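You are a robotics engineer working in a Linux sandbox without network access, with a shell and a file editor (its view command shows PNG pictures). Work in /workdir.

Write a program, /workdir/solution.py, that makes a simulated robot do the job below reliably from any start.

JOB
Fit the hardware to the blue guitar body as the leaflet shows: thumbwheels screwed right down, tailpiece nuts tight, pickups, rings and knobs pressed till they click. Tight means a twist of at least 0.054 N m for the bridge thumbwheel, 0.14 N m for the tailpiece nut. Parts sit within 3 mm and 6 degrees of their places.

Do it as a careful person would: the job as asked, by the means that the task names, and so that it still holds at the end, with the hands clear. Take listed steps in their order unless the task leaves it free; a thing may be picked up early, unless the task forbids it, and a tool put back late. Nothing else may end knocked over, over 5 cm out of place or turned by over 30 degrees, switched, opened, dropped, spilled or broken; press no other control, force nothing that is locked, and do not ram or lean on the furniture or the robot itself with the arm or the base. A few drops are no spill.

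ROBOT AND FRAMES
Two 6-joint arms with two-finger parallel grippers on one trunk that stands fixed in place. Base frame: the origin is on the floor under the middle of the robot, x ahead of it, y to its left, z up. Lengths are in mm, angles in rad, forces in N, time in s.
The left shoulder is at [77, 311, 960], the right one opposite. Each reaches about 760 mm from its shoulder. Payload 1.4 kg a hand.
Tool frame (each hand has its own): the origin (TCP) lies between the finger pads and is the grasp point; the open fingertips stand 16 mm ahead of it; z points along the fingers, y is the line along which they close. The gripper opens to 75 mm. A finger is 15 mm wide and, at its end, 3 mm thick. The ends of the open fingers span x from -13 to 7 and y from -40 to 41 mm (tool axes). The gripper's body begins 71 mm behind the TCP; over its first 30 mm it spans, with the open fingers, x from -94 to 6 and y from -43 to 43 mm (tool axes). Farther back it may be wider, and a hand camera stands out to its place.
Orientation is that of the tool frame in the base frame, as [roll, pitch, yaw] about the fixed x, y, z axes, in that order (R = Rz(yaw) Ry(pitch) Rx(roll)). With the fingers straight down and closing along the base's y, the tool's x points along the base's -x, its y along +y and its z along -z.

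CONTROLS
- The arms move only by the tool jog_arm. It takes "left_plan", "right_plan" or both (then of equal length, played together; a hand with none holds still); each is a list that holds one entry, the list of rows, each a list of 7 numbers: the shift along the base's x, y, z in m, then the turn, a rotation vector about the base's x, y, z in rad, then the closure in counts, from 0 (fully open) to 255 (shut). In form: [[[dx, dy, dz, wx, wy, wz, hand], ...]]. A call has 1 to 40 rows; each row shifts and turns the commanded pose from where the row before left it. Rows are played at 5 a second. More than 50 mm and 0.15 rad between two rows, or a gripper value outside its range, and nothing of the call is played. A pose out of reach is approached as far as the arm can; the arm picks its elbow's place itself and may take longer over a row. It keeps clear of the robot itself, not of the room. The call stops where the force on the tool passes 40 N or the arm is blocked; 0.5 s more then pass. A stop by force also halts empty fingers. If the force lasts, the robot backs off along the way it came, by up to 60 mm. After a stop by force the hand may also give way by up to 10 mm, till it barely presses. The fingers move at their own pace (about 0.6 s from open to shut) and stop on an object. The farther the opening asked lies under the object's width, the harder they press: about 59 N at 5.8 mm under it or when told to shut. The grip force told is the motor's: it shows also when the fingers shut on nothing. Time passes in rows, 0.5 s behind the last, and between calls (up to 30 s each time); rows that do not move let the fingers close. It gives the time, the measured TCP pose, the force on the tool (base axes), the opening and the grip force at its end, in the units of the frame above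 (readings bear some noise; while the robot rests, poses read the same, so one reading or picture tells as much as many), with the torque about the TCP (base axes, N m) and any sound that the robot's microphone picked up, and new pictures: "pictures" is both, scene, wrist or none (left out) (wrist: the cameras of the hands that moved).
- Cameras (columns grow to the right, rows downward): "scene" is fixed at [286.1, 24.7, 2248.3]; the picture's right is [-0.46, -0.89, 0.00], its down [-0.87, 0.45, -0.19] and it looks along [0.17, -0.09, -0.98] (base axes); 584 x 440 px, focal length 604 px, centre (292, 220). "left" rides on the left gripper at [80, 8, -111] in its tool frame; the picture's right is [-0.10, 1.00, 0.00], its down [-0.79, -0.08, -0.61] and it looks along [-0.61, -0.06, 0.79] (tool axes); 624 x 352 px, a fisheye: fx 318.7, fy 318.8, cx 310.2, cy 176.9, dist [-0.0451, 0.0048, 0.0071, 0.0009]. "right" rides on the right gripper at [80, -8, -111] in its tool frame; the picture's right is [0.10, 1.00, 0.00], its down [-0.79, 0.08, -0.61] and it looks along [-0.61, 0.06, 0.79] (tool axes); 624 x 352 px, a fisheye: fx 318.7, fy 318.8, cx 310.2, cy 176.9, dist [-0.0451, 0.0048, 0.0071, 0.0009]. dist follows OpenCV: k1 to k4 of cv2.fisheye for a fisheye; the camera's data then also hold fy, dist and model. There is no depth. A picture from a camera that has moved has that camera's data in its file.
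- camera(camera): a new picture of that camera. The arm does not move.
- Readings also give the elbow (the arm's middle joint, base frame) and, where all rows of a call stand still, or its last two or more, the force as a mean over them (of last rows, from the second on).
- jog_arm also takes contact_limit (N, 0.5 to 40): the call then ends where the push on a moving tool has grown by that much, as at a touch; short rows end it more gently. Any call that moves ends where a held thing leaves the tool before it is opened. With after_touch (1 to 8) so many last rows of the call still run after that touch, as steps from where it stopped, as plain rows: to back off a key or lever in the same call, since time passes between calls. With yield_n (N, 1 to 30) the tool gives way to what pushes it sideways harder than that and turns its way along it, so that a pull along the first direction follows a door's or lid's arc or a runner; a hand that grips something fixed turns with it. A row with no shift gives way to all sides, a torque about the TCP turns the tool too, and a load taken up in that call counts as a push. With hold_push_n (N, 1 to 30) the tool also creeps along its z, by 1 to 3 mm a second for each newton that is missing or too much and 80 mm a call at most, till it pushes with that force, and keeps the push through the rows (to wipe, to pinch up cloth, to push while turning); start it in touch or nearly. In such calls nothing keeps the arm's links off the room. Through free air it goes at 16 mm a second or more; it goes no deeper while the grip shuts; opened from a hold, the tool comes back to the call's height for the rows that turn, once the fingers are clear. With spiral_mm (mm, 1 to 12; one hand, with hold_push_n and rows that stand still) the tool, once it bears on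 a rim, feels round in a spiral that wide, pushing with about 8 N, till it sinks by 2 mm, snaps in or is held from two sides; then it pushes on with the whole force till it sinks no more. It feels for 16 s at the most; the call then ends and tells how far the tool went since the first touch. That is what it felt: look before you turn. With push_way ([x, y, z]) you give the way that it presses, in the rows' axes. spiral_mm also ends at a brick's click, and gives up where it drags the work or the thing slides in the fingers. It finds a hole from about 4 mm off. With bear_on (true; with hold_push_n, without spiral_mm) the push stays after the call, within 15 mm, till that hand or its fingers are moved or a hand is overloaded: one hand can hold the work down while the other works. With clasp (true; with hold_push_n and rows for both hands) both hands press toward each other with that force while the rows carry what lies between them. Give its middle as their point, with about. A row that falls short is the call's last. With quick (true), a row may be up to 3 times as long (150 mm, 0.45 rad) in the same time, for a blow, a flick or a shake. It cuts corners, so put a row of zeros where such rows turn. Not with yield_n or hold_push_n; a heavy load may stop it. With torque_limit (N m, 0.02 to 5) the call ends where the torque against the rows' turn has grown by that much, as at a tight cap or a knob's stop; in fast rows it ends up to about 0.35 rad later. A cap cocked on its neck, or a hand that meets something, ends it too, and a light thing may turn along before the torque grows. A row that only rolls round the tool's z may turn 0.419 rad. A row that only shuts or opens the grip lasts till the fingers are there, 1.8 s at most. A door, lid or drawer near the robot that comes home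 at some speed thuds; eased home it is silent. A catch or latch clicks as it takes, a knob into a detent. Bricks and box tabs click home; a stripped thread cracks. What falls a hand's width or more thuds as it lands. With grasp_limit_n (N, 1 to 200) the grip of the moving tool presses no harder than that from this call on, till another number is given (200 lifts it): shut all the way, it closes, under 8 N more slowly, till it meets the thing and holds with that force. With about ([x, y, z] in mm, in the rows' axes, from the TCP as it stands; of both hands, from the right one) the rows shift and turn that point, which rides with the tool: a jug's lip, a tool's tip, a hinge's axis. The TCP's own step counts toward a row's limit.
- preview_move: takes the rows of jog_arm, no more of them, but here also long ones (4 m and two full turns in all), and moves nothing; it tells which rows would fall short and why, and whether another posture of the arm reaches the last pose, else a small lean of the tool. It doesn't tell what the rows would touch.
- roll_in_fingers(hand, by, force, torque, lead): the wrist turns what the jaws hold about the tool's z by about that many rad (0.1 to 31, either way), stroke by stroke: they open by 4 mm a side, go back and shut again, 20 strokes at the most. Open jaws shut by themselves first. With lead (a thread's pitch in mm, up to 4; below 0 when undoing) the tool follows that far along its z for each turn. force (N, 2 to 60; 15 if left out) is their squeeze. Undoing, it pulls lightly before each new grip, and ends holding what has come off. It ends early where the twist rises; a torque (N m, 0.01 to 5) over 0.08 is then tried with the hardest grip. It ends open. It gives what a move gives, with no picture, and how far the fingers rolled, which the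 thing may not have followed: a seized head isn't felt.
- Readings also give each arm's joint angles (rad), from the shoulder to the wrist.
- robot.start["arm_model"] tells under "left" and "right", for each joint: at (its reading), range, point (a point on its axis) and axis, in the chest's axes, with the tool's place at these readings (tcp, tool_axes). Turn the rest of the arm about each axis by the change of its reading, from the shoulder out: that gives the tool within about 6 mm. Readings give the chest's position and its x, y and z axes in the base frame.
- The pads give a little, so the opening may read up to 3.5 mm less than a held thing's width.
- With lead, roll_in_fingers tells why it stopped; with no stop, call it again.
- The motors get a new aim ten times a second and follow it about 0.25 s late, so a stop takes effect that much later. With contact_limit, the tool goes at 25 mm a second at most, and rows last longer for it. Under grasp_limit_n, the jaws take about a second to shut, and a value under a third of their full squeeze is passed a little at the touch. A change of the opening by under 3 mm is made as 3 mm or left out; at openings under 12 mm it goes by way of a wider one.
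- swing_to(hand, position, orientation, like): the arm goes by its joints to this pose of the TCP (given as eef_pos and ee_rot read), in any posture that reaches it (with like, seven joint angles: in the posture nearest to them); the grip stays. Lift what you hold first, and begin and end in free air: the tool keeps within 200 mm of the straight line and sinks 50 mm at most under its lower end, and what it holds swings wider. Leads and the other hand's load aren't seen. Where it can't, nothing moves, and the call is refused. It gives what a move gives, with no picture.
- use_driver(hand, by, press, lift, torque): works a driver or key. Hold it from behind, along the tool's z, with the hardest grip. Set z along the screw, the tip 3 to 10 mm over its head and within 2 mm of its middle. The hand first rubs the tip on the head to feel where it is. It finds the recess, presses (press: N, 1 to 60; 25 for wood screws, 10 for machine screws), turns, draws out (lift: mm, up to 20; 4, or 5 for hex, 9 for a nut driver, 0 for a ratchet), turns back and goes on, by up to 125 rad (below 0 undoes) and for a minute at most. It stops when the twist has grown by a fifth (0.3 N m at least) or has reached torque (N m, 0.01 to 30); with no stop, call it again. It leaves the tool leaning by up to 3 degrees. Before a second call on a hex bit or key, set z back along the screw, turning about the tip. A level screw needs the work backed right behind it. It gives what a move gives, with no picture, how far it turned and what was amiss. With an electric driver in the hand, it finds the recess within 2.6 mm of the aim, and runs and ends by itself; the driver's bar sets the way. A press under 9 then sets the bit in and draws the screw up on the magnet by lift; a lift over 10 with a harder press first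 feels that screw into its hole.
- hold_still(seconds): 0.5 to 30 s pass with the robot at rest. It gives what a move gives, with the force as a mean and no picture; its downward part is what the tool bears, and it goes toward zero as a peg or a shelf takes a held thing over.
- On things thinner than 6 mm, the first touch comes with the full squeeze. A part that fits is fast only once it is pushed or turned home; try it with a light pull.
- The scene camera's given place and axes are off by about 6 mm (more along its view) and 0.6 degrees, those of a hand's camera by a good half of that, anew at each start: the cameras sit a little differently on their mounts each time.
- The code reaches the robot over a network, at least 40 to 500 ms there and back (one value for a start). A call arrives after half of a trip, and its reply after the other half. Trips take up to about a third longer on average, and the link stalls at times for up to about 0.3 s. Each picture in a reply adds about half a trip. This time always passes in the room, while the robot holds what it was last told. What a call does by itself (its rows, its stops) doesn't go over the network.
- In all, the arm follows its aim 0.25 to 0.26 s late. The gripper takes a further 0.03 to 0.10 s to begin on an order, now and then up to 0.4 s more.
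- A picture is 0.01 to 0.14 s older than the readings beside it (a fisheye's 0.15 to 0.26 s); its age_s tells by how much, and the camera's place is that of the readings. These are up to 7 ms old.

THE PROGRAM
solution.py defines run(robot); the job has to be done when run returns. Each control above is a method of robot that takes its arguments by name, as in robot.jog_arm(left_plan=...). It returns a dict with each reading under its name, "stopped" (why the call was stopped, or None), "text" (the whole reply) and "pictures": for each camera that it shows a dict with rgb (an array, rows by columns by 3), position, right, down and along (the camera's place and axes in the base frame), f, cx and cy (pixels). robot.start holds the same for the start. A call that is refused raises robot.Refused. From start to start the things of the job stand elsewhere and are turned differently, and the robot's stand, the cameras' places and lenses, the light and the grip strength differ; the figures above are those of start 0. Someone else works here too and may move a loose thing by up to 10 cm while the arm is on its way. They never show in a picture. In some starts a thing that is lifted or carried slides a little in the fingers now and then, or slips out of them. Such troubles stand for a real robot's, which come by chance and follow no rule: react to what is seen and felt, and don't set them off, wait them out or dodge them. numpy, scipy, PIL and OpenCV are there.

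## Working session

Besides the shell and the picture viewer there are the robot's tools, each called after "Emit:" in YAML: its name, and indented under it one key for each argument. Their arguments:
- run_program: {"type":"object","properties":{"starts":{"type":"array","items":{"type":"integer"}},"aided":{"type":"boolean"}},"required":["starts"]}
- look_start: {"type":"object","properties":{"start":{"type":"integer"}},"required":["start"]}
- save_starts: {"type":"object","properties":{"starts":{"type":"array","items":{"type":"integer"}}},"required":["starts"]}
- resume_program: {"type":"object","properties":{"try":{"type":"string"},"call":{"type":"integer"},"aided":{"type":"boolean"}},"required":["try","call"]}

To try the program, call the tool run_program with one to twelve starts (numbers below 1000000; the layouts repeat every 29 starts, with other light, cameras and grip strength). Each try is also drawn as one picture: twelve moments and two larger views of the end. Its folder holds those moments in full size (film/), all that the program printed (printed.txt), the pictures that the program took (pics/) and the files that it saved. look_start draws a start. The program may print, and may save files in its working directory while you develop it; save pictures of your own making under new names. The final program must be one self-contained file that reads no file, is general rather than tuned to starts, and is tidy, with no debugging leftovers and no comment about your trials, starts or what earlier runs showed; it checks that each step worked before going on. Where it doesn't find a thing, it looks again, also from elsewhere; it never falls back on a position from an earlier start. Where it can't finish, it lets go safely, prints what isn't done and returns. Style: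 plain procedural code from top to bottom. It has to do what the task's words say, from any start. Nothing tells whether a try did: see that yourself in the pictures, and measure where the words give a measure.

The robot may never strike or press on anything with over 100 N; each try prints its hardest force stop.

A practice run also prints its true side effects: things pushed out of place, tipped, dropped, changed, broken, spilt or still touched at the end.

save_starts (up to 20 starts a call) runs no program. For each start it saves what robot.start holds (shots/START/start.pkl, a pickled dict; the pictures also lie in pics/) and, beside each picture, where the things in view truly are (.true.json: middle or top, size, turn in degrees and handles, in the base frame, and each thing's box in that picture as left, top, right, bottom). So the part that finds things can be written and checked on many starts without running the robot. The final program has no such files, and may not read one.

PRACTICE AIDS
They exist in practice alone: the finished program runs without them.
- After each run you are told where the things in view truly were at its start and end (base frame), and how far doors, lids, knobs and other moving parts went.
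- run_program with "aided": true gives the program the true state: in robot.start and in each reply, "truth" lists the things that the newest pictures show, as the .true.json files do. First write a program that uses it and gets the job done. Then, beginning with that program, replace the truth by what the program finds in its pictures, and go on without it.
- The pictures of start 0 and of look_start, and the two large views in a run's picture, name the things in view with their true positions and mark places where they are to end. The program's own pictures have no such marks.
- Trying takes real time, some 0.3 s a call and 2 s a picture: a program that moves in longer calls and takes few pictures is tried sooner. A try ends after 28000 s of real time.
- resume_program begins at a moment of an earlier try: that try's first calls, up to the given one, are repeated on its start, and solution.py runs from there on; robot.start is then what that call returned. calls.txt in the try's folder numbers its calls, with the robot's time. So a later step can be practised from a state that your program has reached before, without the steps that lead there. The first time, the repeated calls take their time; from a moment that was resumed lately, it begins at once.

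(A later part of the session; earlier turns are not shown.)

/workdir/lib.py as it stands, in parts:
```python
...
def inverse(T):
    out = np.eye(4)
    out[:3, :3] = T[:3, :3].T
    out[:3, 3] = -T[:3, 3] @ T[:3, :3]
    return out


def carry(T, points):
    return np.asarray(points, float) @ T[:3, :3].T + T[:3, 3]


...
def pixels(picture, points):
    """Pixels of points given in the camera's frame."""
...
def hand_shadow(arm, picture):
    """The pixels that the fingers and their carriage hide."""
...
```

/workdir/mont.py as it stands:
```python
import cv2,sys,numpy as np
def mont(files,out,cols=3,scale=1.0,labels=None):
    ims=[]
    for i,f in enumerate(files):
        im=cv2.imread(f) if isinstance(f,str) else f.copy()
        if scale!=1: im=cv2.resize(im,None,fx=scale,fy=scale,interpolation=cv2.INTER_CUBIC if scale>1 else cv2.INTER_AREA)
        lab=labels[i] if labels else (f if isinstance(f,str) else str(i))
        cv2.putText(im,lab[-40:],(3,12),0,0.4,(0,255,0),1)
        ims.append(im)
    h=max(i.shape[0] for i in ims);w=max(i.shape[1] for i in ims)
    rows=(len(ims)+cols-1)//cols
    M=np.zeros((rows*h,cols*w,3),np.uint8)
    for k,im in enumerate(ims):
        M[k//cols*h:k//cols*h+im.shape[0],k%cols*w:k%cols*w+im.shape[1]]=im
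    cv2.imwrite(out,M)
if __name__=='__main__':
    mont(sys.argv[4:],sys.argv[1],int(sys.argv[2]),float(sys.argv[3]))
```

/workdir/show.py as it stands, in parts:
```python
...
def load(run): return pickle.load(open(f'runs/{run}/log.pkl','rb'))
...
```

Emit:
run_program:
  starts: [0,3,9,12,20,24]
  aided: true

```text
start 0: the program ran to its end; ended at 157 s after 116 calls; force stops 0; side effects: none; picture: runs/009_start0/film.png
truly, at the start (base frame, mm): saddle bridge middle [436.0, -425.0, 753.0], turned -91.0 degrees; stop tailpiece middle [437.0, -345.0, 753.0], turned -91.0 degrees; silver neck pickup middle [652.0, -429.0, 760.0], turned -91.0 degrees; pickup ring middle [547.0, -427.0, 750.0], turned -91.0 degrees; black bridge pickup middle [653.0, -349.0, 760.0], turned -91.0 degrees; pickup ring middle [548.0, -347.0, 750.0], turned -91.0 degrees; bridge thumbwheel middle [633.0, 326.0, 756.0], turned -90.0 degrees; tailpiece nut middle [586.0, 344.0, 753.0], turned 125.0 degrees; gold volume knob middle [434.0, 404.0, 748.0], turned 175.0 degrees; black tone knob middle [383.0, 349.0, 754.0], turned 126.0 degrees; bridge thumbwheel middle [633.0, 250.0, 756.0], turned -90.0 degrees; tailpiece nut middle [589.0, 249.0, 753.0], turned -126.0 degrees; gold volume knob middle [465.0, 242.0, 754.0], turned 107.0 degrees; black tone knob middle [425.0, 229.0, 754.0], turned -90.0 degrees; hand microphone middle [234.0, 419.0, 774.0], turned 94.0 degrees; cassette winder crank middle [240.0, 634.0, 792.0], turned to -0.0 degrees (shut 0.0, open 360.0)
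truly, at the end (base frame, mm): saddle bridge middle [436.0, -425.0, 753.0], turned -91.0 degrees; stop tailpiece middle [437.0, -345.0, 753.0], turned -91.0 degrees; silver neck pickup middle [652.0, -429.0, 760.0], turned -91.0 degrees; pickup ring middle [547.0, -427.0, 750.0], turned -91.0 degrees; black bridge pickup middle [653.0, -349.0, 760.0], turned -91.0 degrees; pickup ring middle [548.0, -347.0, 750.0], turned -91.0 degrees; bridge thumbwheel middle [633.0, 326.0, 756.0], turned -90.0 degrees; tailpiece nut middle [586.0, 344.0, 753.0], turned 125.0 degrees; gold volume knob middle [434.0, 404.0, 748.0], turned 175.0 degrees; black tone knob middle [456.0, 300.0, 754.0], turned 124.0 degrees; bridge thumbwheel middle [633.0, 250.0, 756.0], turned -90.0 degrees; tailpiece nut middle [589.0, 249.0, 753.0], turned -126.0 degrees; gold volume knob middle [465.0, 242.0, 754.0], turned 107.0 degrees; black tone knob middle [425.0, 229.0, 754.0], turned -90.0 degrees; hand microphone middle [234.0, 419.0, 774.0], turned 94.0 degrees; pickup tray middle [539.0, -387.0, 746.0], turned -91.0 degrees
truly, parts that move: cassette winder crank turns from 0 (shut) to 360 (open) degrees: -0 at the start, -0 to -0 on the way, -0 at the end
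.71] [492.  200.5 853.9]
ramp [ 0.22  0.36 -0.36  0.36  0.36  0.36] [ 0.36  0.89 -1.07  0.91  0.7   0.71] [492.2 201.5 854.2]
ramp [ 0.14  0.24 -0.24  0.24  0.24  0.24] [ 0.37  0.59 -0.61  0.52  0.72  0.56] [491.8 201.7 854.5]
ramp [ 0.07  0.12 -0.12  0.12  0.12  0.12] [ 0.33  0.68 -0.73  0.66  0.7   0.52] [491.8 202.  854.3]
ramp [ 0.  0. -0.  0.  0.  0.] [ 0.24  0.68 -0.87  0.73  0.65  0.38] [492.4 202.5 854.9]
ramp [-0.07 -0.12  0.12 -0.12 -0.12 -0.12] [ 0.29  0.59 -0.78  0.68  0.21  0.27] [491.9 201.  855.1]
ramp [-0.14 -0.24  0.24 -0.24 -0.24 -0.24] [ 0.13  0.61 -0.69  0.57  0.2   0.22] [492.1 202.2 854.6]
ramp [-0.22 -0.36  0.36 -0.36 -0.36 -0.36] [ 0.15  0.51 -0.55  0.42  0.21  0.24] [492.1 202.1 854.8]
ramp [-0.29 -0.48  0.48 -0.48 -0.48 -0.48] [ 0.09  0.06  0.04 -0.39 -0.02 -0.12] [492.9 202.  855.8]
ramp [-0.36 -0.6   0.6  -0.6  -0.6  -0.6 ] [ 0.04  0.07 -0.02 -0.33  0.02 -0.16] [493.1 202.5 856. ]
ramp [-0.43 -0.72  0.72 -0.72 -0.72 -0.72] [-0.06  0.07 -0.04 -0.32 -0.02 -0.25] [493.3 203.2 856.1]
ramp [-0.5  -0.84  0.84 -0.84 -0.84 -0.84] [-0.13  0.07 -0.02 -0.33  0.   -0.21] [493.4 203.7 856. ]
ramp [-0.58 -0.96  0.96 -0.96 -0.96 -0.96] [-0.36 -0.24 -0.03 -0.25 -0.55 -0.65] [493.7 204.2 858.2]
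ramp [-0.5  -0.84  0.84 -0.84 -0.84 -0.84] [-0.39 -0.38  0.22 -0.47 -0.63 -0.57] [493.5 204.2 858.2]
ramp [-0.43 -0.72  0.72 -0.72 -0.72 -0.72] [-0.38 -0.29  0.11 -0.33 -0.56 -0.66] [493.4 204.4 858. ]
ramp [-0.36 -0.6   0.6  -0.6  -0.6  -0.6 ] [-0.29 -0.31  0.12 -0.31 -0.53 -0.58] [493.2 203.8 858.1]
ramp [-0.29 -0.48  0.48 -0.48 -0.48 -0.48] [-0.31 -0.3   0.09 -0.31 -0.53 -0.6 ] [493.3 203.9 858.1]
ramp [-0.22 -0.36  0.36 -0.36 -0.36 -0.36] [-0.24 -0.22  0.1  -0.38 -0.54 -0.32] [493.3 203.1 857.6]
ramp [-0.14 -0.24  0.24 -0.24 -0.24 -0.24] [-0.24 -0.23  0.08 -0.36 -0.54 -0.32] [493.3 203.1 857.7]
ramp [-0.07 -0.12  0.12 -0.12 -0.12 -0.12] [-0.1  -0.08 -0.31  0.2  -0.31  0.19] [492.8 202.4 858.1]
ramp [ 0.  0. -0.  0.  0.  0.] [ 0.08 -0.14 -0.22  0.19 -0.03  0.05] [492.3 202.  858.1]
ramp [ 0.07  0.12 -0.12  0.12  0.12  0.12] [ 0.09  0.15 -0.43  0.23 -0.04  0.06] [492.8 201.8 857. ]
ramp [ 0.14  0.24 -0.24  0.24  0.24  0.24] [ 0.09  0.15 -0.43  0.23 -0.04  0.06] [492.8 201.8 857. ]
ramp [ 0.22  0.36 -0.36  0.36  0.36  0.36] [ 0.09  0.45 -0.73  0.53  0.02  0.44] [492.7 201.7 856. ]
ramp [ 0.29  0.48 -0.48  0.48  0.48  0.48] [ 0.15  0.34 -0.58  0.37 -0.04  0.39] [492.6 201.1 856.2]
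0.9360217527857265
0.9385122442741326
0.929243380348304
0.9215239277650998

start 3: the program ran to its end; ended at 191 s after 116 calls; force stops 0; side effects: none; picture: runs/009_start3/film.png
truly, at the start (base frame, mm): saddle bridge middle [452.0, -333.0, 753.0], turned -90.0 degrees; stop tailpiece middle [452.0, -253.0, 753.0], turned -90.0 degrees; silver neck pickup middle [668.0, -334.0, 760.0], turned -90.0 degrees; pickup ring middle [563.0, -333.0, 750.0], turned -90.0 degrees; black bridge pickup middle [668.0, -254.0, 760.0], turned -90.0 degrees; pickup ring middle [563.0, -253.0, 750.0], turned -90.0 degrees; bridge thumbwheel middle [633.0, 426.0, 756.0], turned -90.0 degrees; tailpiece nut middle [497.0, 517.0, 747.0], turned 59.0 degrees; gold volume knob middle [473.0, 447.0, 754.0], turned -56.0 degrees; black tone knob middle [439.0, 507.0, 748.0], turned 22.0 degrees; bridge thumbwheel middle [633.0, 350.0, 756.0], turned -90.0 degrees; tailpiece nut middle [569.0, 336.0, 753.0], turned -91.0 degrees; gold volume knob middle [510.0, 360.0, 754.0], turned -22.0 degrees; black tone knob middle [383.0, 344.0, 754.0], turned 10.0 degrees; hand microphone middle [233.0, 519.0, 774.0], turned 94.0 degrees; pick dish middle [30.0, 520.0, 765.0], turned 90.0 degrees
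truly, at the end (base frame, mm): saddle bridge middle [452.0, -333.0, 753.0], turned -90.0 degrees; stop tailpiece middle [452.0, -253.0, 753.0], turned -90.0 degrees; silver neck pickup middle [668.0, -334.0, 760.0], turned -90.0 degrees; pickup ring middle [563.0, -333.0, 750.0], turned -90.0 degrees; black bridge pickup middle [668.0, -254.0, 760.0], turned -90.0 degrees; pickup ring middle [563.0, -253.0, 750.0], turned -90.0 degrees; bridge thumbwheel middle [633.0, 426.0, 756.0], turned -90.0 degrees; tailpiece nut middle [497.0, 517.0, 747.0], turned 59.0 degrees; gold volume knob middle [473.0, 447.0, 754.0], turned -56.0 degrees; black tone knob middle [439.0, 507.0, 748.0], turned 22.0 degrees; bridge thumbwheel middle [633.0, 350.0, 756.0], turned -90.0 degrees; tailpiece nut middle [569.0, 336.0, 753.0], turned -91.0 degrees; gold volume knob middle [510.0, 360.0, 754.0], turned -22.0 degrees; black tone knob middle [383.0, 344.0, 754.0], turned 10.0 degrees; hand microphone middle [233.0, 519.0, 774.0], turned 94.0 degrees; knob tray middle [528.0, 388.0, 749.0], turned -90.0 degrees
48] [511.7 200.8 858.1]
ramp [ 0.22  0.36 -0.36  0.36  0.36  0.36] [ 0.09  0.49 -0.62  0.65  0.49  0.41] [511.7 201.4 857.9]
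ramp [ 0.14  0.24 -0.24  0.24  0.24  0.24] [ 0.05  0.46 -0.41  0.3   0.23  0.21] [512.  201.1 857.4]
ramp [ 0.07  0.12 -0.12  0.12  0.12  0.12] [-0.02  0.39 -0.34  0.42  0.21  0.14] [511.4 201.8 857.5]
ramp [ 0.  0. -0.  0.  0.  0.] [-0.01  0.38 -0.31  0.39  0.21  0.16] [511.3 201.7 857.4]
ramp [-0.07 -0.12  0.12 -0.12 -0.12 -0.12] [-0.01  0.38 -0.31  0.39  0.21  0.16] [511.3 201.7 857.4]
ramp [-0.14 -0.24  0.24 -0.24 -0.24 -0.24] [ 0.09  0.06  0.18 -0.06 -0.04 -0.17] [510.8 200.5 857.8]
ramp [-0.22 -0.36  0.36 -0.36 -0.36 -0.36] [-0.03  0.02  0.32 -0.16 -0.05 -0.18] [510.7 201.5 857.5]
ramp [-0.29 -0.48  0.48 -0.48 -0.48 -0.48] [-0.09  0.01  0.33 -0.16 -0.07 -0.24] [510.8 202.  857.5]
ramp [-0.36 -0.6   0.6  -0.6  -0.6  -0.6 ] [-0.47 -0.23  0.53 -0.5  -0.81 -0.74] [511.8 203.1 858.7]
ramp [-0.43 -0.72  0.72 -0.72 -0.72 -0.72] [-0.47 -0.23  0.53 -0.5  -0.81 -0.74] [511.8 203.1 858.7]
ramp [-0.5  -0.84  0.84 -0.84 -0.84 -0.84] [-0.31 -0.27  0.47 -0.41 -0.79 -0.69] [511.5 201.8 859.2]
ramp [-0.58 -0.96  0.96 -0.96 -0.96 -0.96] [-0.43 -0.33  0.49 -0.6  -0.8  -0.7 ] [512.5 202.6 859.7]
ramp [-0.5  -0.84  0.84 -0.84 -0.84 -0.84] [-0.43 -0.35  0.52 -0.61 -0.8  -0.7 ] [512.4 202.6 859.7]
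ramp [-0.43 -0.72  0.72 -0.72 -0.72 -0.72] [-0.43 -0.35  0.52 -0.61 -0.8  -0.7 ] [512.4 202.6 859.7]
ramp [-0.36 -0.6   0.6  -0.6  -0.6  -0.6 ] [-0.38 -0.43  0.83 -0.83 -0.78 -0.66] [511.7 202.4 859. ]
ramp [-0.29 -0.48  0.48 -0.48 -0.48 -0.48] [-0.43 -0.34  0.59 -0.28 -0.79 -0.7 ] [510.7 203.  859. ]
ramp [-0.22 -0.36  0.36 -0.36 -0.36 -0.36] [-0.42 -0.34  0.57 -0.26 -0.78 -0.69] [510.7 202.9 859.1]
ramp [-0.14 -0.24  0.24 -0.24 -0.24 -0.24] [-0.29 -0.35  0.59 -0.28 -0.32 -0.41] [510.7 203.  859.1]
ramp [-0.07 -0.12  0.12 -0.12 -0.12 -0.12] [-0.21 -0.33  0.55 -0.27 -0.29 -0.34] [510.7 202.4 859.1]
ramp [ 0.  0. -0.  0.  0.  0.] [-0.21 -0.33  0.55 -0.27 -0.29 -0.34] [510.7 202.4 859.1]
ramp [ 0.07  0.12 -0.12  0.12  0.12  0.12] [-0.18 -0.22  0.13  0.22 -0.22 -0.31] [510.8 202.3 860. ]
ramp [ 0.14  0.24 -0.24  0.24  0.24  0.24] [-0.18 -0.21  0.08  0.25 -0.22 -0.32] [510.9 202.3 860.1]
ramp [ 0.22  0.36 -0.36  0.36  0.36  0.36] [-0.03  0.04 -0.41  0.61  0.2   0.14] [511.6 201.8 860.4]
ramp [ 0.29  0.48 -0.48  0.48  0.48  0.48] [ 0.04  0.08 -0.42  0.57  0.18  0.1 ] [511.6 201.2 860.1]
0.9653779037580493
0.9518132656180351
0.9509862951877222
0.9518800908766606

start 9: the program ran to its end; ended at 147 s after 116 calls; force stops 0; side effects: none; picture: runs/009_start9/film.png
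truly, at the start (base frame, mm): saddle bridge middle [369.0, -382.0, 753.0], turned -90.0 degrees; stop tailpiece middle [370.0, -302.0, 753.0], turned -90.0 degrees; silver neck pickup middle [585.0, -383.0, 760.0], turned -90.0 degrees; pickup ring middle [480.0, -382.0, 750.0], turned -90.0 degrees; black bridge pickup middle [586.0, -303.0, 760.0], turned -90.0 degrees; pickup ring middle [481.0, -302.0, 750.0], turned -90.0 degrees; bridge thumbwheel middle [583.0, 376.0, 756.0], turned -90.0 degrees; tailpiece nut middle [535.0, 465.0, 747.0], turned 55.0 degrees; gold volume knob middle [464.0, 459.0, 748.0], turned 132.0 degrees; black tone knob middle [409.0, 458.0, 748.0], turned -81.0 degrees; bridge thumbwheel middle [583.0, 300.0, 756.0], turned -90.0 degrees; tailpiece nut middle [547.0, 303.0, 753.0], turned 170.0 degrees; gold volume knob middle [443.0, 300.0, 754.0], turned -90.0 degrees; black tone knob middle [349.0, 299.0, 754.0], turned -148.0 degrees; hand microphone middle [184.0, 469.0, 774.0], turned 94.0 degrees; cassette winder crank middle [190.0, 684.0, 792.0], turned to -0.0 degrees (shut 0.0, open 360.0)
truly, at the end (base frame, mm): saddle bridge middle [368.0, -381.0, 753.0], turned -91.0 degrees; stop tailpiece middle [369.0, -301.0, 753.0], turned -91.0 degrees; silver neck pickup middle [584.0, -383.0, 760.0], turned -91.0 degrees; pickup ring middle [478.0, -381.0, 750.0], turned -92.0 degrees; black bridge pickup middle [585.0, -303.0, 760.0], turned -91.0 degrees; pickup ring middle [479.0, -302.0, 750.0], turned -91.0 degrees; bridge thumbwheel middle [583.0, 376.0, 756.0], turned -90.0 degrees; tailpiece nut middle [535.0, 465.0, 747.0], turned 55.0 degrees; gold volume knob middle [464.0, 459.0, 748.0], turned 132.0 degrees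; black tone knob middle [409.0, 458.0, 748.0], turned -81.0 degrees; bridge thumbwheel middle [583.0, 300.0, 756.0], turned -90.0 degrees; tailpiece nut middle [547.0, 303.0, 753.0], turned 170.0 degrees; gold volume knob middle [443.0, 300.0, 754.0], turned -90.0 degrees; black tone knob middle [349.0, 299.0, 754.0], turned -148.0 degrees; hand microphone middle [184.0, 469.0, 774.0], turned 94.0 degrees; pickup tray middle [470.0, -342.0, 746.0], turned -91.0 degrees
truly, parts that move: cassette winder crank turns from 0 (shut) to 360 (open) degrees: -0 at the start, -0 to -0 on the way, -0 at the end
62] [513.3 211.5 858.1]
ramp [ 0.22  0.36 -0.36  0.36  0.36  0.36] [-0.33  0.6  -0.95  0.98  0.26 -0.62] [513.3 211.5 858.1]
ramp [ 0.14  0.24 -0.24  0.24  0.24  0.24] [-0.47  0.48 -0.37  0.28  0.04 -1.11] [513.4 212.3 856.7]
ramp [ 0.07  0.12 -0.12  0.12  0.12  0.12] [-0.51  0.45 -0.2   0.25  0.03 -1.15] [512.7 212.8 856.1]
ramp [ 0.  0. -0.  0.  0.  0.] [-0.43  0.33 -0.09  0.16  0.05 -1.08] [512.6 212.2 856.6]
ramp [-0.07 -0.12  0.12 -0.12 -0.12 -0.12] [-0.82  0.39 -0.27  0.38 -0.5  -1.17] [512.9 213.8 856.8]
ramp [-0.14 -0.24  0.24 -0.24 -0.24 -0.24] [-0.8   0.34 -0.14  0.22 -0.4  -1.2 ] [512.9 213.9 856.6]
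ramp [-0.22 -0.36  0.36 -0.36 -0.36 -0.36] [-0.9  -0.01  0.22 -0.25 -0.62 -1.6 ] [513.6 214.3 857.9]
ramp [-0.29 -0.48  0.48 -0.48 -0.48 -0.48] [-0.9  -0.    0.24 -0.27 -0.62 -1.6 ] [513.6 214.3 857.8]
ramp [-0.36 -0.6   0.6  -0.6  -0.6  -0.6 ] [-0.98 -0.14  0.31 -0.21 -0.65 -1.67] [513.3 215.  858.4]
ramp [-0.43 -0.72  0.72 -0.72 -0.72 -0.72] [-0.97 -0.12  0.26 -0.18 -0.64 -1.66] [513.4 214.9 858.5]
ramp [-0.5  -0.84  0.84 -0.84 -0.84 -0.84] [-1.14 -0.52  0.71 -0.85 -0.95 -1.95] [514.5 215.4 859.9]
ramp [-0.58 -0.96  0.96 -0.96 -0.96 -0.96] [-1.11 -0.48  0.85 -0.92 -0.93 -1.93] [513.9 215.3 858.9]
ramp [-0.5  -0.84  0.84 -0.84 -0.84 -0.84] [-1.11 -0.48  0.85 -0.92 -0.93 -1.93] [513.9 215.3 858.9]
ramp [-0.43 -0.72  0.72 -0.72 -0.72 -0.72] [-1.12 -0.5   0.9  -0.94 -0.93 -1.94] [513.8 215.4 858.9]
ramp [-0.36 -0.6   0.6  -0.6  -0.6  -0.6 ] [-1.08 -0.45  0.74 -0.44 -0.88 -1.92] [512.5 215.5 858.8]
ramp [-0.29 -0.48  0.48 -0.48 -0.48 -0.48] [-1.09 -0.53  0.85 -0.58 -0.89 -1.92] [512.6 215.5 859. ]
ramp [-0.22 -0.36  0.36 -0.36 -0.36 -0.36] [-1.05 -0.52  0.83 -0.57 -0.92 -1.99] [512.6 215.1 859. ]
ramp [-0.14 -0.24  0.24 -0.24 -0.24 -0.24] [-1.11 -0.53  0.42 -0.37 -0.82 -1.56] [514.1 215.3 861. ]
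ramp [-0.07 -0.12  0.12 -0.12 -0.12 -0.12] [-0.93 -0.48  0.44 -0.33 -0.75 -1.56] [513.5 214.1 860.5]
ramp [ 0.  0. -0.  0.  0.  0.] [-0.85 -0.35  0.13  0.08 -0.72 -1.55] [513.2 213.6 860.7]
ramp [ 0.07  0.12 -0.12  0.12  0.12  0.12] [-0.81 -0.23  0.    0.09 -0.7  -1.51] [513.6 213.2 860.4]
ramp [ 0.14  0.24 -0.24  0.24  0.24  0.24] [-0.83 -0.05 -0.07  0.28 -0.69 -1.28] [512.9 213.4 859.2]
ramp [ 0.22  0.36 -0.36  0.36  0.36  0.36] [-0.83 -0.06 -0.08  0.3  -0.69 -1.28] [512.9 213.4 859.3]
ramp [ 0.29  0.48 -0.48  0.48  0.48  0.48] [-0.83 -0.06 -0.08  0.3  -0.69 -1.28] [512.9 213.4 859.3]
0.9704737681307459
0.9727431398149454
0.9652654094292547
0.9545953636268212

start 12: the program ran to its end; ended at 192 s after 116 calls; force stops 0; side effects: none; picture: runs/009_start12/film.png
truly, at the start (base frame, mm): saddle bridge middle [381.0, -319.0, 753.0], turned -91.0 degrees; stop tailpiece middle [382.0, -239.0, 753.0], turned -91.0 degrees; silver neck pickup middle [597.0, -324.0, 760.0], turned -91.0 degrees; pickup ring middle [492.0, -321.0, 750.0], turned -91.0 degrees; black bridge pickup middle [598.0, -244.0, 760.0], turned -91.0 degrees; pickup ring middle [493.0, -241.0, 750.0], turned -91.0 degrees; bridge thumbwheel middle [583.0, 426.0, 756.0], turned -90.0 degrees; tailpiece nut middle [546.0, 452.0, 753.0], turned -7.0 degrees; gold volume knob middle [441.0, 458.0, 754.0], turned -91.0 degrees; black tone knob middle [334.0, 438.0, 754.0], turned 42.0 degrees; bridge thumbwheel middle [583.0, 350.0, 756.0], turned -90.0 degrees; tailpiece nut middle [533.0, 320.0, 753.0], turned -134.0 degrees; gold volume knob middle [446.0, 332.0, 754.0], turned -28.0 degrees; black tone knob middle [373.0, 350.0, 754.0], turned -90.0 degrees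; hand microphone middle [184.0, 519.0, 774.0], turned 94.0 degrees; cassette winder crank middle [190.0, 734.0, 792.0], turned to -0.0 degrees (shut 0.0, open 360.0)
truly, at the end (base frame, mm): saddle bridge middle [381.0, -319.0, 753.0], turned -91.0 degrees; stop tailpiece middle [382.0, -239.0, 753.0], turned -91.0 degrees; silver neck pickup middle [597.0, -324.0, 760.0], turned -91.0 degrees; pickup ring middle [492.0, -321.0, 750.0], turned -91.0 degrees; black bridge pickup middle [598.0, -244.0, 760.0], turned -91.0 degrees; pickup ring middle [493.0, -241.0, 750.0], turned -91.0 degrees; bridge thumbwheel middle [583.0, 426.0, 756.0], turned -90.0 degrees; tailpiece nut middle [546.0, 452.0, 753.0], turned -7.0 degrees; gold volume knob middle [441.0, 458.0, 754.0], turned -91.0 degrees; black tone knob middle [334.0, 438.0, 754.0], turned 42.0 degrees; bridge thumbwheel middle [583.0, 350.0, 756.0], turned -90.0 degrees; tailpiece nut middle [533.0, 320.0, 753.0], turned -134.0 degrees; gold volume knob middle [471.0, 399.0, 754.0], turned -29.0 degrees; black tone knob middle [373.0, 350.0, 754.0], turned -90.0 degrees; knob tray middle [478.0, 388.0, 749.0], turned -90.0 degrees; hand microphone middle [184.0, 519.0, 774.0], turned 94.0 degrees
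truly, parts that move: cassette winder crank turns from 0 (shut) to 360 (open) degrees: -0 at the start, -0 to -0 on the way, -0 at the end
25] [496.5 199.4 856.7]
ramp [ 0.22  0.36 -0.36  0.36  0.36  0.36] [-0.3   0.52 -0.79  0.78 -0.05 -0.25] [496.5 199.4 856.7]
ramp [ 0.14  0.24 -0.24  0.24  0.24  0.24] [-0.39  0.51 -0.39  0.4  -0.11 -0.55] [496.  200.3 855.1]
ramp [ 0.07  0.12 -0.12  0.12  0.12  0.12] [-0.39  0.4  -0.23  0.25 -0.04 -0.55] [496.  200.5 855.3]
ramp [ 0.  0. -0.  0.  0.  0.] [-0.39  0.4  -0.23  0.25 -0.04 -0.55] [496.  200.5 855.3]
ramp [-0.07 -0.12  0.12 -0.12 -0.12 -0.12] [-0.56  0.32 -0.26  0.19 -0.51 -1.03] [496.6 200.7 856.1]
ramp [-0.14 -0.24  0.24 -0.24 -0.24 -0.24] [-0.57  0.32 -0.24  0.17 -0.51 -1.04] [496.6 200.8 856. ]
ramp [-0.22 -0.36  0.36 -0.36 -0.36 -0.36] [-0.6   0.32 -0.23  0.16 -0.52 -1.07] [496.6 201.  856. ]
ramp [-0.29 -0.48  0.48 -0.48 -0.48 -0.48] [-0.74  0.14 -0.04 -0.09 -0.73 -1.04] [497.  201.4 856.6]
ramp [-0.36 -0.6   0.6  -0.6  -0.6  -0.6 ] [-0.76 -0.04  0.05 -0.   -0.74 -1.06] [496.5 201.7 857.4]
ramp [-0.43 -0.72  0.72 -0.72 -0.72 -0.72] [-0.78 -0.44  0.52 -0.34 -0.99 -1.46] [495.9 201.5 858.4]
ramp [-0.5  -0.84  0.84 -0.84 -0.84 -0.84] [-0.91 -0.45  0.58 -0.39 -1.   -1.47] [496.  202.5 858.2]
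ramp [-0.58 -0.96  0.96 -0.96 -0.96 -0.96] [-1.12 -0.52  0.78 -0.64 -1.3  -1.51] [496.2 203.3 858. ]
ramp [-0.5  -0.84  0.84 -0.84 -0.84 -0.84] [-1.09 -0.67  1.06 -0.77 -1.31 -1.53] [495.4 203.2 857.8]
ramp [-0.43 -0.72  0.72 -0.72 -0.72 -0.72] [-1.03 -0.68  1.09 -0.8  -1.17 -1.48] [495.3 203.1 857.7]
ramp [-0.36 -0.6   0.6  -0.6  -0.6  -0.6 ] [-0.93 -0.58  0.9  -0.65 -1.18 -1.49] [495.4 202.3 857.8]
ramp [-0.29 -0.48  0.48 -0.48 -0.48 -0.48] [-1.08 -0.62  0.98 -0.62 -1.19 -1.52] [495.2 203.5 857.7]
ramp [-0.22 -0.36  0.36 -0.36 -0.36 -0.36] [-0.89 -0.6   0.87 -0.54 -1.16 -1.45] [495.1 202.  858. ]
ramp [-0.14 -0.24  0.24 -0.24 -0.24 -0.24] [-1.02 -0.57  0.55 -0.25 -0.75 -1.14] [496.1 203.8 859.1]
ramp [-0.07 -0.12  0.12 -0.12 -0.12 -0.12] [-0.75 -0.63  0.68 -0.33 -0.6  -1.06] [495.4 202.2 858.9]
ramp [ 0.  0. -0.  0.  0.  0.] [-0.75 -0.63  0.68 -0.33 -0.6  -1.06] [495.4 202.2 858.9]
ramp [ 0.07  0.12 -0.12  0.12  0.12  0.12] [-0.6  -0.27  0.13  0.28 -0.46 -1.07] [495.2 201.5 858.5]
ramp [ 0.14  0.24 -0.24  0.24  0.24  0.24] [-0.58 -0.27  0.05  0.36 -0.45 -1.05] [495.3 201.3 858.8]
ramp [ 0.22  0.36 -0.36  0.36  0.36  0.36] [-0.54 -0.28  0.06  0.35 -0.43 -1.01] [495.2 201.  858.8]
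ramp [ 0.29  0.48 -0.48  0.48  0.48  0.48] [-0.38  0.16 -0.34  0.6  -0.06 -0.6 ] [495.6 200.5 857.3]
0.9539620716506477
0.9536619354643583
0.9301806746239861
0.9433069798385088

start 20: the program ran to its end; ended at 180 s after 116 calls; force stops 0; side effects: none; picture: runs/009_start20/film.png
truly, at the start (base frame, mm): saddle bridge middle [382.0, -330.0, 753.0], turned -90.0 degrees; stop tailpiece middle [382.0, -250.0, 753.0], turned -90.0 degrees; silver neck pickup middle [598.0, -330.0, 760.0], turned -90.0 degrees; pickup ring middle [493.0, -330.0, 750.0], turned -90.0 degrees; black bridge pickup middle [598.0, -250.0, 760.0], turned -90.0 degrees; pickup ring middle [493.0, -250.0, 750.0], turned -90.0 degrees; bridge thumbwheel middle [583.0, 426.0, 756.0], turned -90.0 degrees; tailpiece nut middle [476.0, 506.0, 747.0], turned -105.0 degrees; gold volume knob middle [418.0, 506.0, 748.0], turned 104.0 degrees; black tone knob middle [389.0, 459.0, 754.0], turned 76.0 degrees; bridge thumbwheel middle [583.0, 350.0, 756.0], turned -90.0 degrees; tailpiece nut middle [534.0, 345.0, 753.0], turned -84.0 degrees; gold volume knob middle [456.0, 320.0, 754.0], turned 135.0 degrees; black tone knob middle [335.0, 346.0, 754.0], turned 29.0 degrees; hand microphone middle [183.0, 519.0, 774.0], turned 94.0 degrees; cassette winder crank middle [190.0, 734.0, 792.0], turned to -0.0 degrees (shut 0.0, open 360.0)
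truly, at the end (base frame, mm): saddle bridge middle [382.0, -330.0, 753.0], turned -90.0 degrees; stop tailpiece middle [382.0, -250.0, 753.0], turned -90.0 degrees; silver neck pickup middle [598.0, -330.0, 760.0], turned -90.0 degrees; pickup ring middle [493.0, -330.0, 750.0], turned -90.0 degrees; black bridge pickup middle [598.0, -250.0, 760.0], turned -90.0 degrees; pickup ring middle [493.0, -250.0, 750.0], turned -90.0 degrees; bridge thumbwheel middle [583.0, 426.0, 756.0], turned -90.0 degrees; tailpiece nut middle [476.0, 506.0, 747.0], turned -105.0 degrees; gold volume knob middle [418.0, 506.0, 748.0], turned 104.0 degrees; black tone knob middle [389.0, 459.0, 754.0], turned 76.0 degrees; bridge thumbwheel middle [583.0, 350.0, 756.0], turned -90.0 degrees; tailpiece nut middle [534.0, 345.0, 753.0], turned -84.0 degrees; gold volume knob middle [456.0, 320.0, 754.0], turned 135.0 degrees; black tone knob middle [335.0, 346.0, 754.0], turned 29.0 degrees; hand microphone middle [183.0, 519.0, 774.0], turned 94.0 degrees; knob tray middle [478.0, 388.0, 749.0], turned -90.0 degrees
truly, parts that move: cassette winder crank turns from 0 (shut) to 360 (open) degrees: -0 at the start, -0 to -0 on the way, -0 at the end
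ramp [ 0.07  0.12 -0.12  0.12  0.12  0.12] [ 0.17  0.35 -0.2   0.2   0.46  0.21] [492.2 194.5 857. ]
ramp [ 0.  0. -0.  0.  0.  0.] [ 0.18  0.34 -0.15  0.17  0.46  0.22] [492.1 194.5 856.9]
ramp [-0.07 -0.12  0.12 -0.12 -0.12 -0.12] [ 0.1   0.39 -0.24  0.2   0.43  0.14] [492.5 195.  856.9]
ramp [-0.14 -0.24  0.24 -0.24 -0.24 -0.24] [ 0.1   0.43 -0.29  0.26  0.39  0.05] [492.4 194.9 856.8]
ramp [-0.22 -0.36  0.36 -0.36 -0.36 -0.36] [-0.05  0.24 -0.37  0.28  0.06 -0.26] [493.2 195.2 858.6]
ramp [-0.29 -0.48  0.48 -0.48 -0.48 -0.48] [-0.06  0.2  -0.37  0.32 -0.   -0.27] [493.1 195.1 858.9]
ramp [-0.36 -0.6   0.6  -0.6  -0.6  -0.6 ] [-0.11 -0.12 -0.13  0.16 -0.07 -0.22] [493.  195.3 860.2]
ramp [-0.43 -0.72  0.72 -0.72 -0.72 -0.72] [-0.21 -0.41  0.41 -0.28 -0.34 -0.64] [492.3 195.8 860. ]
ramp [-0.5  -0.84  0.84 -0.84 -0.84 -0.84] [-0.18 -0.39  0.41 -0.29 -0.22 -0.61] [492.3 195.9 859.9]
ramp [-0.58 -0.96  0.96 -0.96 -0.96 -0.96] [-0.18 -0.39  0.41 -0.29 -0.22 -0.61] [492.3 195.9 859.9]
ramp [-0.5  -0.84  0.84 -0.84 -0.84 -0.84] [-0.18 -0.39  0.41 -0.29 -0.22 -0.61] [492.3 195.9 859.9]
ramp [-0.43 -0.72  0.72 -0.72 -0.72 -0.72] [-0.18 -0.46  0.52 -0.57 -0.31 -0.62] [492.9 195.5 860.1]
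ramp [-0.36 -0.6   0.6  -0.6  -0.6  -0.6 ] [ 0.08 -0.44  0.56 -0.5  -0.17 -0.54] [492.  194.  859.7]
ramp [-0.29 -0.48  0.48 -0.48 -0.48 -0.48] [-0.1  -0.44  0.56 -0.5  -0.2  -0.59] [492.3 195.3 859.7]
ramp [-0.22 -0.36  0.36 -0.36 -0.36 -0.36] [-0.03 -0.45  0.55 -0.48 -0.1  -0.37] [492.2 194.9 859.8]
ramp [-0.14 -0.24  0.24 -0.24 -0.24 -0.24] [-0.08 -0.45  0.58 -0.52 -0.23 -0.42] [492.2 194.9 859.7]
ramp [-0.07 -0.12  0.12 -0.12 -0.12 -0.12] [-0.06 -0.44  0.59 -0.54 -0.23 -0.4 ] [492.2 194.8 859.6]
ramp [ 0.  0. -0.  0.  0.  0.] [ 0.02 -0.11 -0.2   0.46  0.05 -0.15] [492.  194.8 860.2]
ramp [ 0.07  0.12 -0.12  0.12  0.12  0.12] [ 0.02 -0.1  -0.19  0.44  0.05 -0.15] [492.  194.8 860.1]
ramp [ 0.14  0.24 -0.24  0.24  0.24  0.24] [-0.04 -0.03 -0.2   0.38  0.11  0.01] [492.3 195.3 859.7]
ramp [ 0.22  0.36 -0.36  0.36  0.36  0.36] [ 0.07 -0.12 -0.1   0.25  0.07  0.  ] [492.2 194.3 860. ]
ramp [ 0.29  0.48 -0.48  0.48  0.48  0.48] [ 0.16  0.55 -0.75  0.89  0.37  0.38] [492.1 194.2 857.7]
0.9607860731553732
0.9698045711120289
0.9680827810288061
0.954380857299742
   >> 179.4 stopped in row 10 (right hand): the arm was blocked; the commanded pose is now the measured one ['stops so far: 1', 'stopped in row 10 (right hand): the arm was blocked; the commanded pose is now the measured one']

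start 24: the program ran to its end; ended at 154 s after 116 calls; force stops 0; side effects: none; picture: runs/009_start24/film.png
truly, at the start (base frame, mm): saddle bridge middle [439.0, -326.0, 753.0], turned -90.0 degrees; stop tailpiece middle [440.0, -246.0, 753.0], turned -90.0 degrees; silver neck pickup middle [655.0, -328.0, 760.0], turned -90.0 degrees; pickup ring middle [550.0, -327.0, 750.0], turned -90.0 degrees; black bridge pickup middle [648.0, -259.0, 760.0], turned 83.0 degrees; pickup ring middle [551.0, -247.0, 750.0], turned -90.0 degrees; bridge thumbwheel middle [633.0, 426.0, 756.0], turned -90.0 degrees; tailpiece nut middle [537.0, 461.0, 753.0], turned 109.0 degrees; gold volume knob middle [500.0, 509.0, 748.0], turned 150.0 degrees; black tone knob middle [446.0, 446.0, 754.0], turned 179.0 degrees; bridge thumbwheel middle [633.0, 350.0, 756.0], turned -90.0 degrees; tailpiece nut middle [555.0, 314.0, 753.0], turned -58.0 degrees; gold volume knob middle [494.0, 332.0, 754.0], turned -162.0 degrees; black tone knob middle [403.0, 336.0, 754.0], turned -30.0 degrees; hand microphone middle [234.0, 519.0, 774.0], turned 94.0 degrees; pick dish middle [30.0, 520.0, 765.0], turned 90.0 degrees
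truly, at the end (base frame, mm): saddle bridge middle [439.0, -326.0, 753.0], turned -90.0 degrees; stop tailpiece middle [440.0, -246.0, 753.0], turned -90.0 degrees; silver neck pickup middle [655.0, -328.0, 760.0], turned -90.0 degrees; pickup ring middle [550.0, -327.0, 750.0], turned -90.0 degrees; black bridge pickup middle [648.0, -259.0, 760.0], turned 83.0 degrees; pickup ring middle [551.0, -247.0, 750.0], turned -90.0 degrees; bridge thumbwheel middle [633.0, 426.0, 756.0], turned -90.0 degrees; tailpiece nut middle [537.0, 461.0, 753.0], turned 109.0 degrees; gold volume knob middle [500.0, 509.0, 748.0], turned 150.0 degrees; black tone knob middle [446.0, 446.0, 754.0], turned 179.0 degrees; bridge thumbwheel middle [633.0, 350.0, 756.0], turned -90.0 degrees; tailpiece nut middle [555.0, 314.0, 753.0], turned -58.0 degrees; gold volume knob middle [494.0, 332.0, 754.0], turned -162.0 degrees; black tone knob middle [403.0, 336.0, 754.0], turned -30.0 degrees; knob tray middle [528.0, 388.0, 749.0], turned -90.0 degrees; pickup tray middle [543.0, -287.0, 746.0], turned -90.0 degrees
56] [498.9 191.1 857.9]
ramp [ 0.22  0.36 -0.36  0.36  0.36  0.36] [ 0.29  0.65 -0.96  0.62  0.39  0.62] [498.8 191.1 858.1]
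ramp [ 0.14  0.24 -0.24  0.24  0.24  0.24] [ 0.29  0.65 -0.96  0.62  0.39  0.62] [498.8 191.1 858.1]
ramp [ 0.07  0.12 -0.12  0.12  0.12  0.12] [ 0.35  0.65 -0.62  0.22  0.09  0.3 ] [498.3 190.1 856.8]
ramp [ 0.  0. -0.  0.  0.  0.] [ 0.13  0.68 -0.65  0.21  0.06  0.21] [498.8 191.7 856.7]
ramp [-0.07 -0.12  0.12 -0.12 -0.12 -0.12] [ 0.12  0.71 -0.77  0.42  0.04  0.2 ] [498.6 191.8 856.9]
ramp [-0.14 -0.24  0.24 -0.24 -0.24 -0.24] [ 0.06  0.4  -0.37 -0.12 -0.09 -0.24] [499.2 192.1 857.7]
ramp [-0.22 -0.36  0.36 -0.36 -0.36 -0.36] [-0.03  0.21 -0.18 -0.15 -0.27 -0.11] [498.6 192.3 858.2]
ramp [-0.29 -0.48  0.48 -0.48 -0.48 -0.48] [-0.15  0.27 -0.18 -0.09 -0.3  -0.17] [498.5 193.3 857.7]
ramp [-0.36 -0.6   0.6  -0.6  -0.6  -0.6 ] [-0.2   0.28 -0.2  -0.09 -0.32 -0.21] [498.6 193.6 857.7]
ramp [-0.43 -0.72  0.72 -0.72 -0.72 -0.72] [-0.21  0.02 -0.04 -0.27 -0.41 -0.5 ] [498.9 193.6 859. ]
ramp [-0.5  -0.84  0.84 -0.84 -0.84 -0.84] [-0.25  0.01 -0.03 -0.26 -0.48 -0.53] [498.9 193.7 859.1]
ramp [-0.58 -0.96  0.96 -0.96 -0.96 -0.96] [-0.26  0.01 -0.08 -0.21 -0.49 -0.55] [499.  193.8 859.3]
ramp [-0.5  -0.84  0.84 -0.84 -0.84 -0.84] [-0.26  0.01 -0.08 -0.22 -0.44 -0.43] [499.  193.8 859.3]
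ramp [-0.43 -0.72  0.72 -0.72 -0.72 -0.72] [-0.21 -0.   -0.09 -0.19 -0.47 -0.49] [498.9 193.4 859.4]
ramp [-0.36 -0.6   0.6  -0.6  -0.6  -0.6 ] [-0.22  0.01 -0.06 -0.24 -0.47 -0.51] [498.9 193.5 859.2]
ramp [-0.29 -0.48  0.48 -0.48 -0.48 -0.48] [-0.17  0.05 -0.05 -0.28 -0.45 -0.46] [498.9 193.1 858.9]
ramp [-0.22 -0.36  0.36 -0.36 -0.36 -0.36] [-0.13  0.    0.03 -0.26 -0.39 -0.42] [498.4 193.1 858.8]
ramp [-0.14 -0.24  0.24 -0.24 -0.24 -0.24] [-0.07  0.01  0.02 -0.15 -0.31 -0.21] [497.9 192.8 858.7]
ramp [-0.07 -0.12  0.12 -0.12 -0.12 -0.12] [ 0.01  0.04 -0.03 -0.14 -0.31 -0.07] [497.9 192.  858.7]
ramp [ 0.  0. -0.  0.  0.  0.] [-0.03  0.02 -0.   -0.2  -0.34 -0.17] [498.1 192.3 858.8]
ramp [ 0.07  0.12 -0.12  0.12  0.12  0.12] [-0.12  0.08 -0.46  0.38 -0.07  0.12] [498.5 193.5 860.1]
ramp [ 0.14  0.24 -0.24  0.24  0.24  0.24] [ 0.03  0.13 -0.36  0.24 -0.03  0.21] [498.2 192.4 859.4]
ramp [ 0.22  0.36 -0.36  0.36  0.36  0.36] [ 0.15  0.4  -0.66  0.46  0.2   0.12] [498.4 192.1 858.6]
ramp [ 0.29  0.48 -0.48  0.48  0.48  0.48] [ 0.15  0.41 -0.65  0.44  0.2   0.12] [498.4 192.1 858.5]
0.9613645269916945
0.9561898347562012
0.9512306054411269
0.9331925580088216
```

```bash
cd /workdir; tail -5 runs/009_start20/calls.txt | cut -c1-300; grep -v ramp runs/009_start20/printed.txt | head -30; grep -v ramp runs/009_start9/printed.txt | head -30; ls runs/009_start20/film
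```

```text
112 171.3 s jog_arm
113 172.9 s jog_arm
114 174.5 s jog_arm
115 176.1 s jog_arm
116 179.4 s jog_arm
found True [608.72  54.16 785.29  -0.    -0.     1.5 ]
learn True [603.82  47.84 785.24  -0.01   0.    -0.45]
learn True [612.24  51.21 785.17   0.     0.    -0.49]
0.8083984884602007
0.8395831164046001
0.8375340285142289
0.8505851583271518
0.9607860731553732
0.9698045711120289
0.9680827810288061
0.954380857299742
   >> 179.4 stopped in row 10 (right hand): the arm was blocked; the commanded pose is now the measured one ['stops so far: 1', 'stopped in row 10 (right hand): the arm was blocked; the commanded pose is now the measured one']
found True [600.87 -12.56 785.29   0.     0.    -2.08]
   >> 19.0 None ['left hand out of reach, approached as far as the arm can: row 6 (row 6: the arm would meet the other arm; short by 6.0 mm and 0.017 rad)']
learn True [587.42 -13.1  785.25  -0.02   0.    -0.32]
learn True [598.16  -0.15 785.21  -0.02   0.     0.47]
0.89681799060147
0.9017850756979423
0.9218515725223282
0.899246983154703
0.9704737681307459
0.9727431398149454
0.9652654094292547
0.9545953636268212
00_0s.png
01_15s.png
02_28s.png
03_46s.png
04_60s.png
05_77s.png
06_87s.png
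07_105s.png
08_117s.png
09_138s.png
10_154s.png
11_180s.png
```

View /workdir/runs/009_start20/film.png

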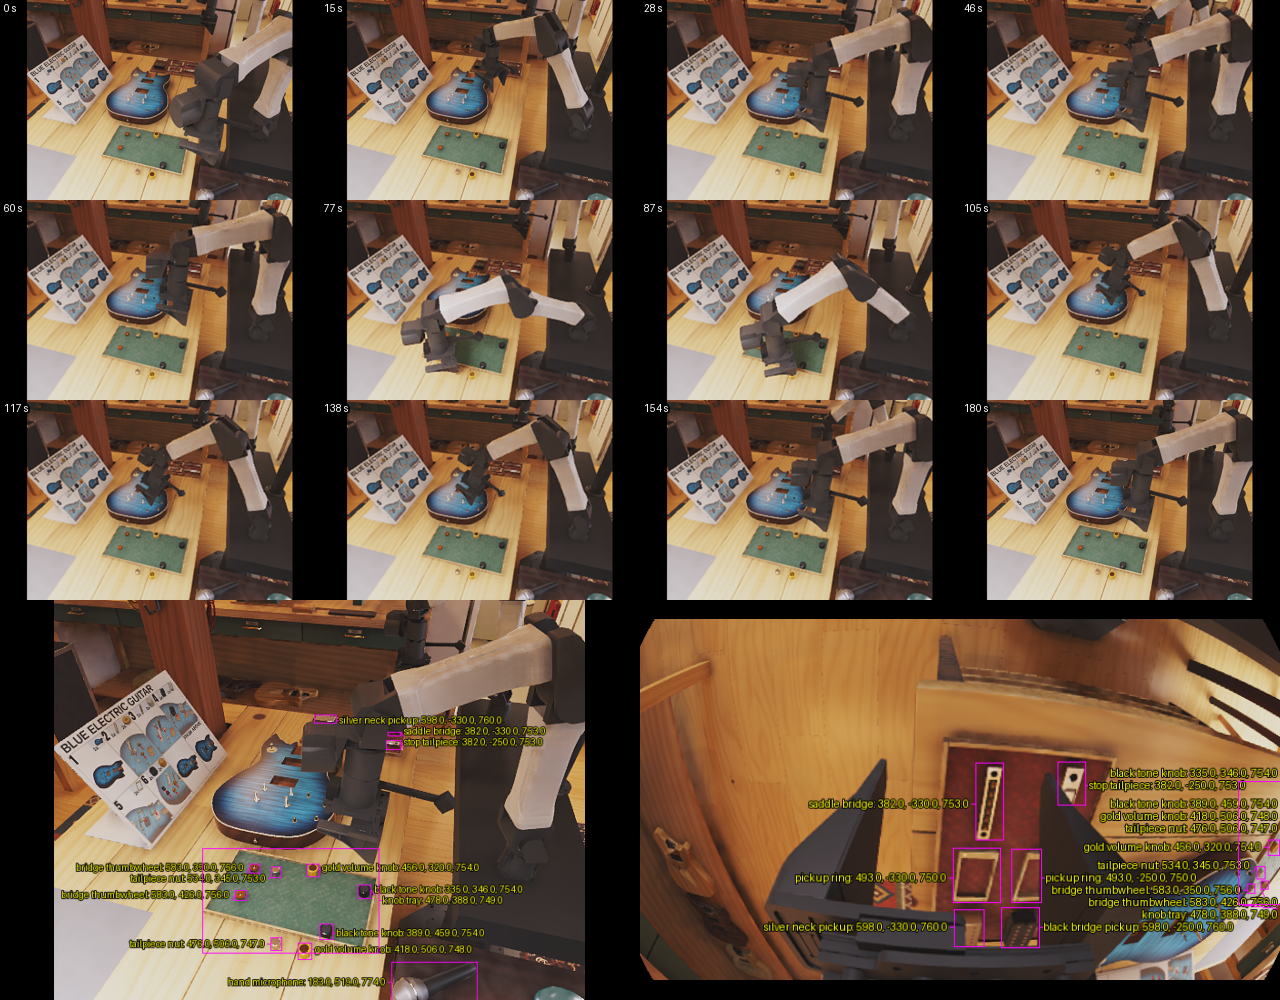

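```bash
cd /workdir; cat > sn.py <<'EOF'
from lib import *
import pickle
from mont import mont
np.set_printoptions(precision=2,suppress=True,linewidth=200)
def snaps(run):
    S=pickle.load(open(f'/workdir/runs/{run}/snaps.pkl','rb'))
    for s in S:
        s['pic']['rgb']=cv2.imdecode(s['pic'].pop('png'),1);s['cam']=s['tool']@s['mount'];s['pic']['hidden']=hand_shadow(s,s['pic'])
    return S
def crop(p,c,half,k,pts=(),gain=1):
    x0,y0=int(c[0])-half,int(c[1])-half
    im=cv2.warpAffine(p['rgb'][:,:,::-1].copy(),np.array([[k,0,-k*x0],[0,k,-k*y0]],float),(int(2*half*k),int(2*half*k)),flags=cv2.INTER_CUBIC)
    if gain!=1: im=np.uint8(255*(im/255.)**(1/gain))
    for uv,col in pts:
        for u in np.reshape(uv,(-1,2)): cv2.circle(im,(int(round((u[0]-x0)*k)),int(round((u[1]-y0)*k))),1,col,-1)
    return np.ascontiguousarray(im[::-1,::-1])
def px(s,P): return pixels(s['pic'],carry(inverse(s['cam']),P))
def full(s): return np.ascontiguousarray(s['pic']['rgb'][::-1,::-1,::-1])
EOF
python3 - <<'EOF'
from sn import *
ims=[];lab=[]
for st in(0,3,9,12,20,24):
    S=snaps(f'009_start{st}');S=[s for s in S if s['hand']=='left' and s['tag']!='over'][1::2]
    for s in S[:8]: ims.append(crop(s['pic'],px(s,s['est']),36,3,[(px(s,s['est']),(255,0,255))]));lab.append(f"{st} {s['share']:.2f}")
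mont(ims,'v/a.png',8,1,lab)
EOF
```

```text
(no output)
```

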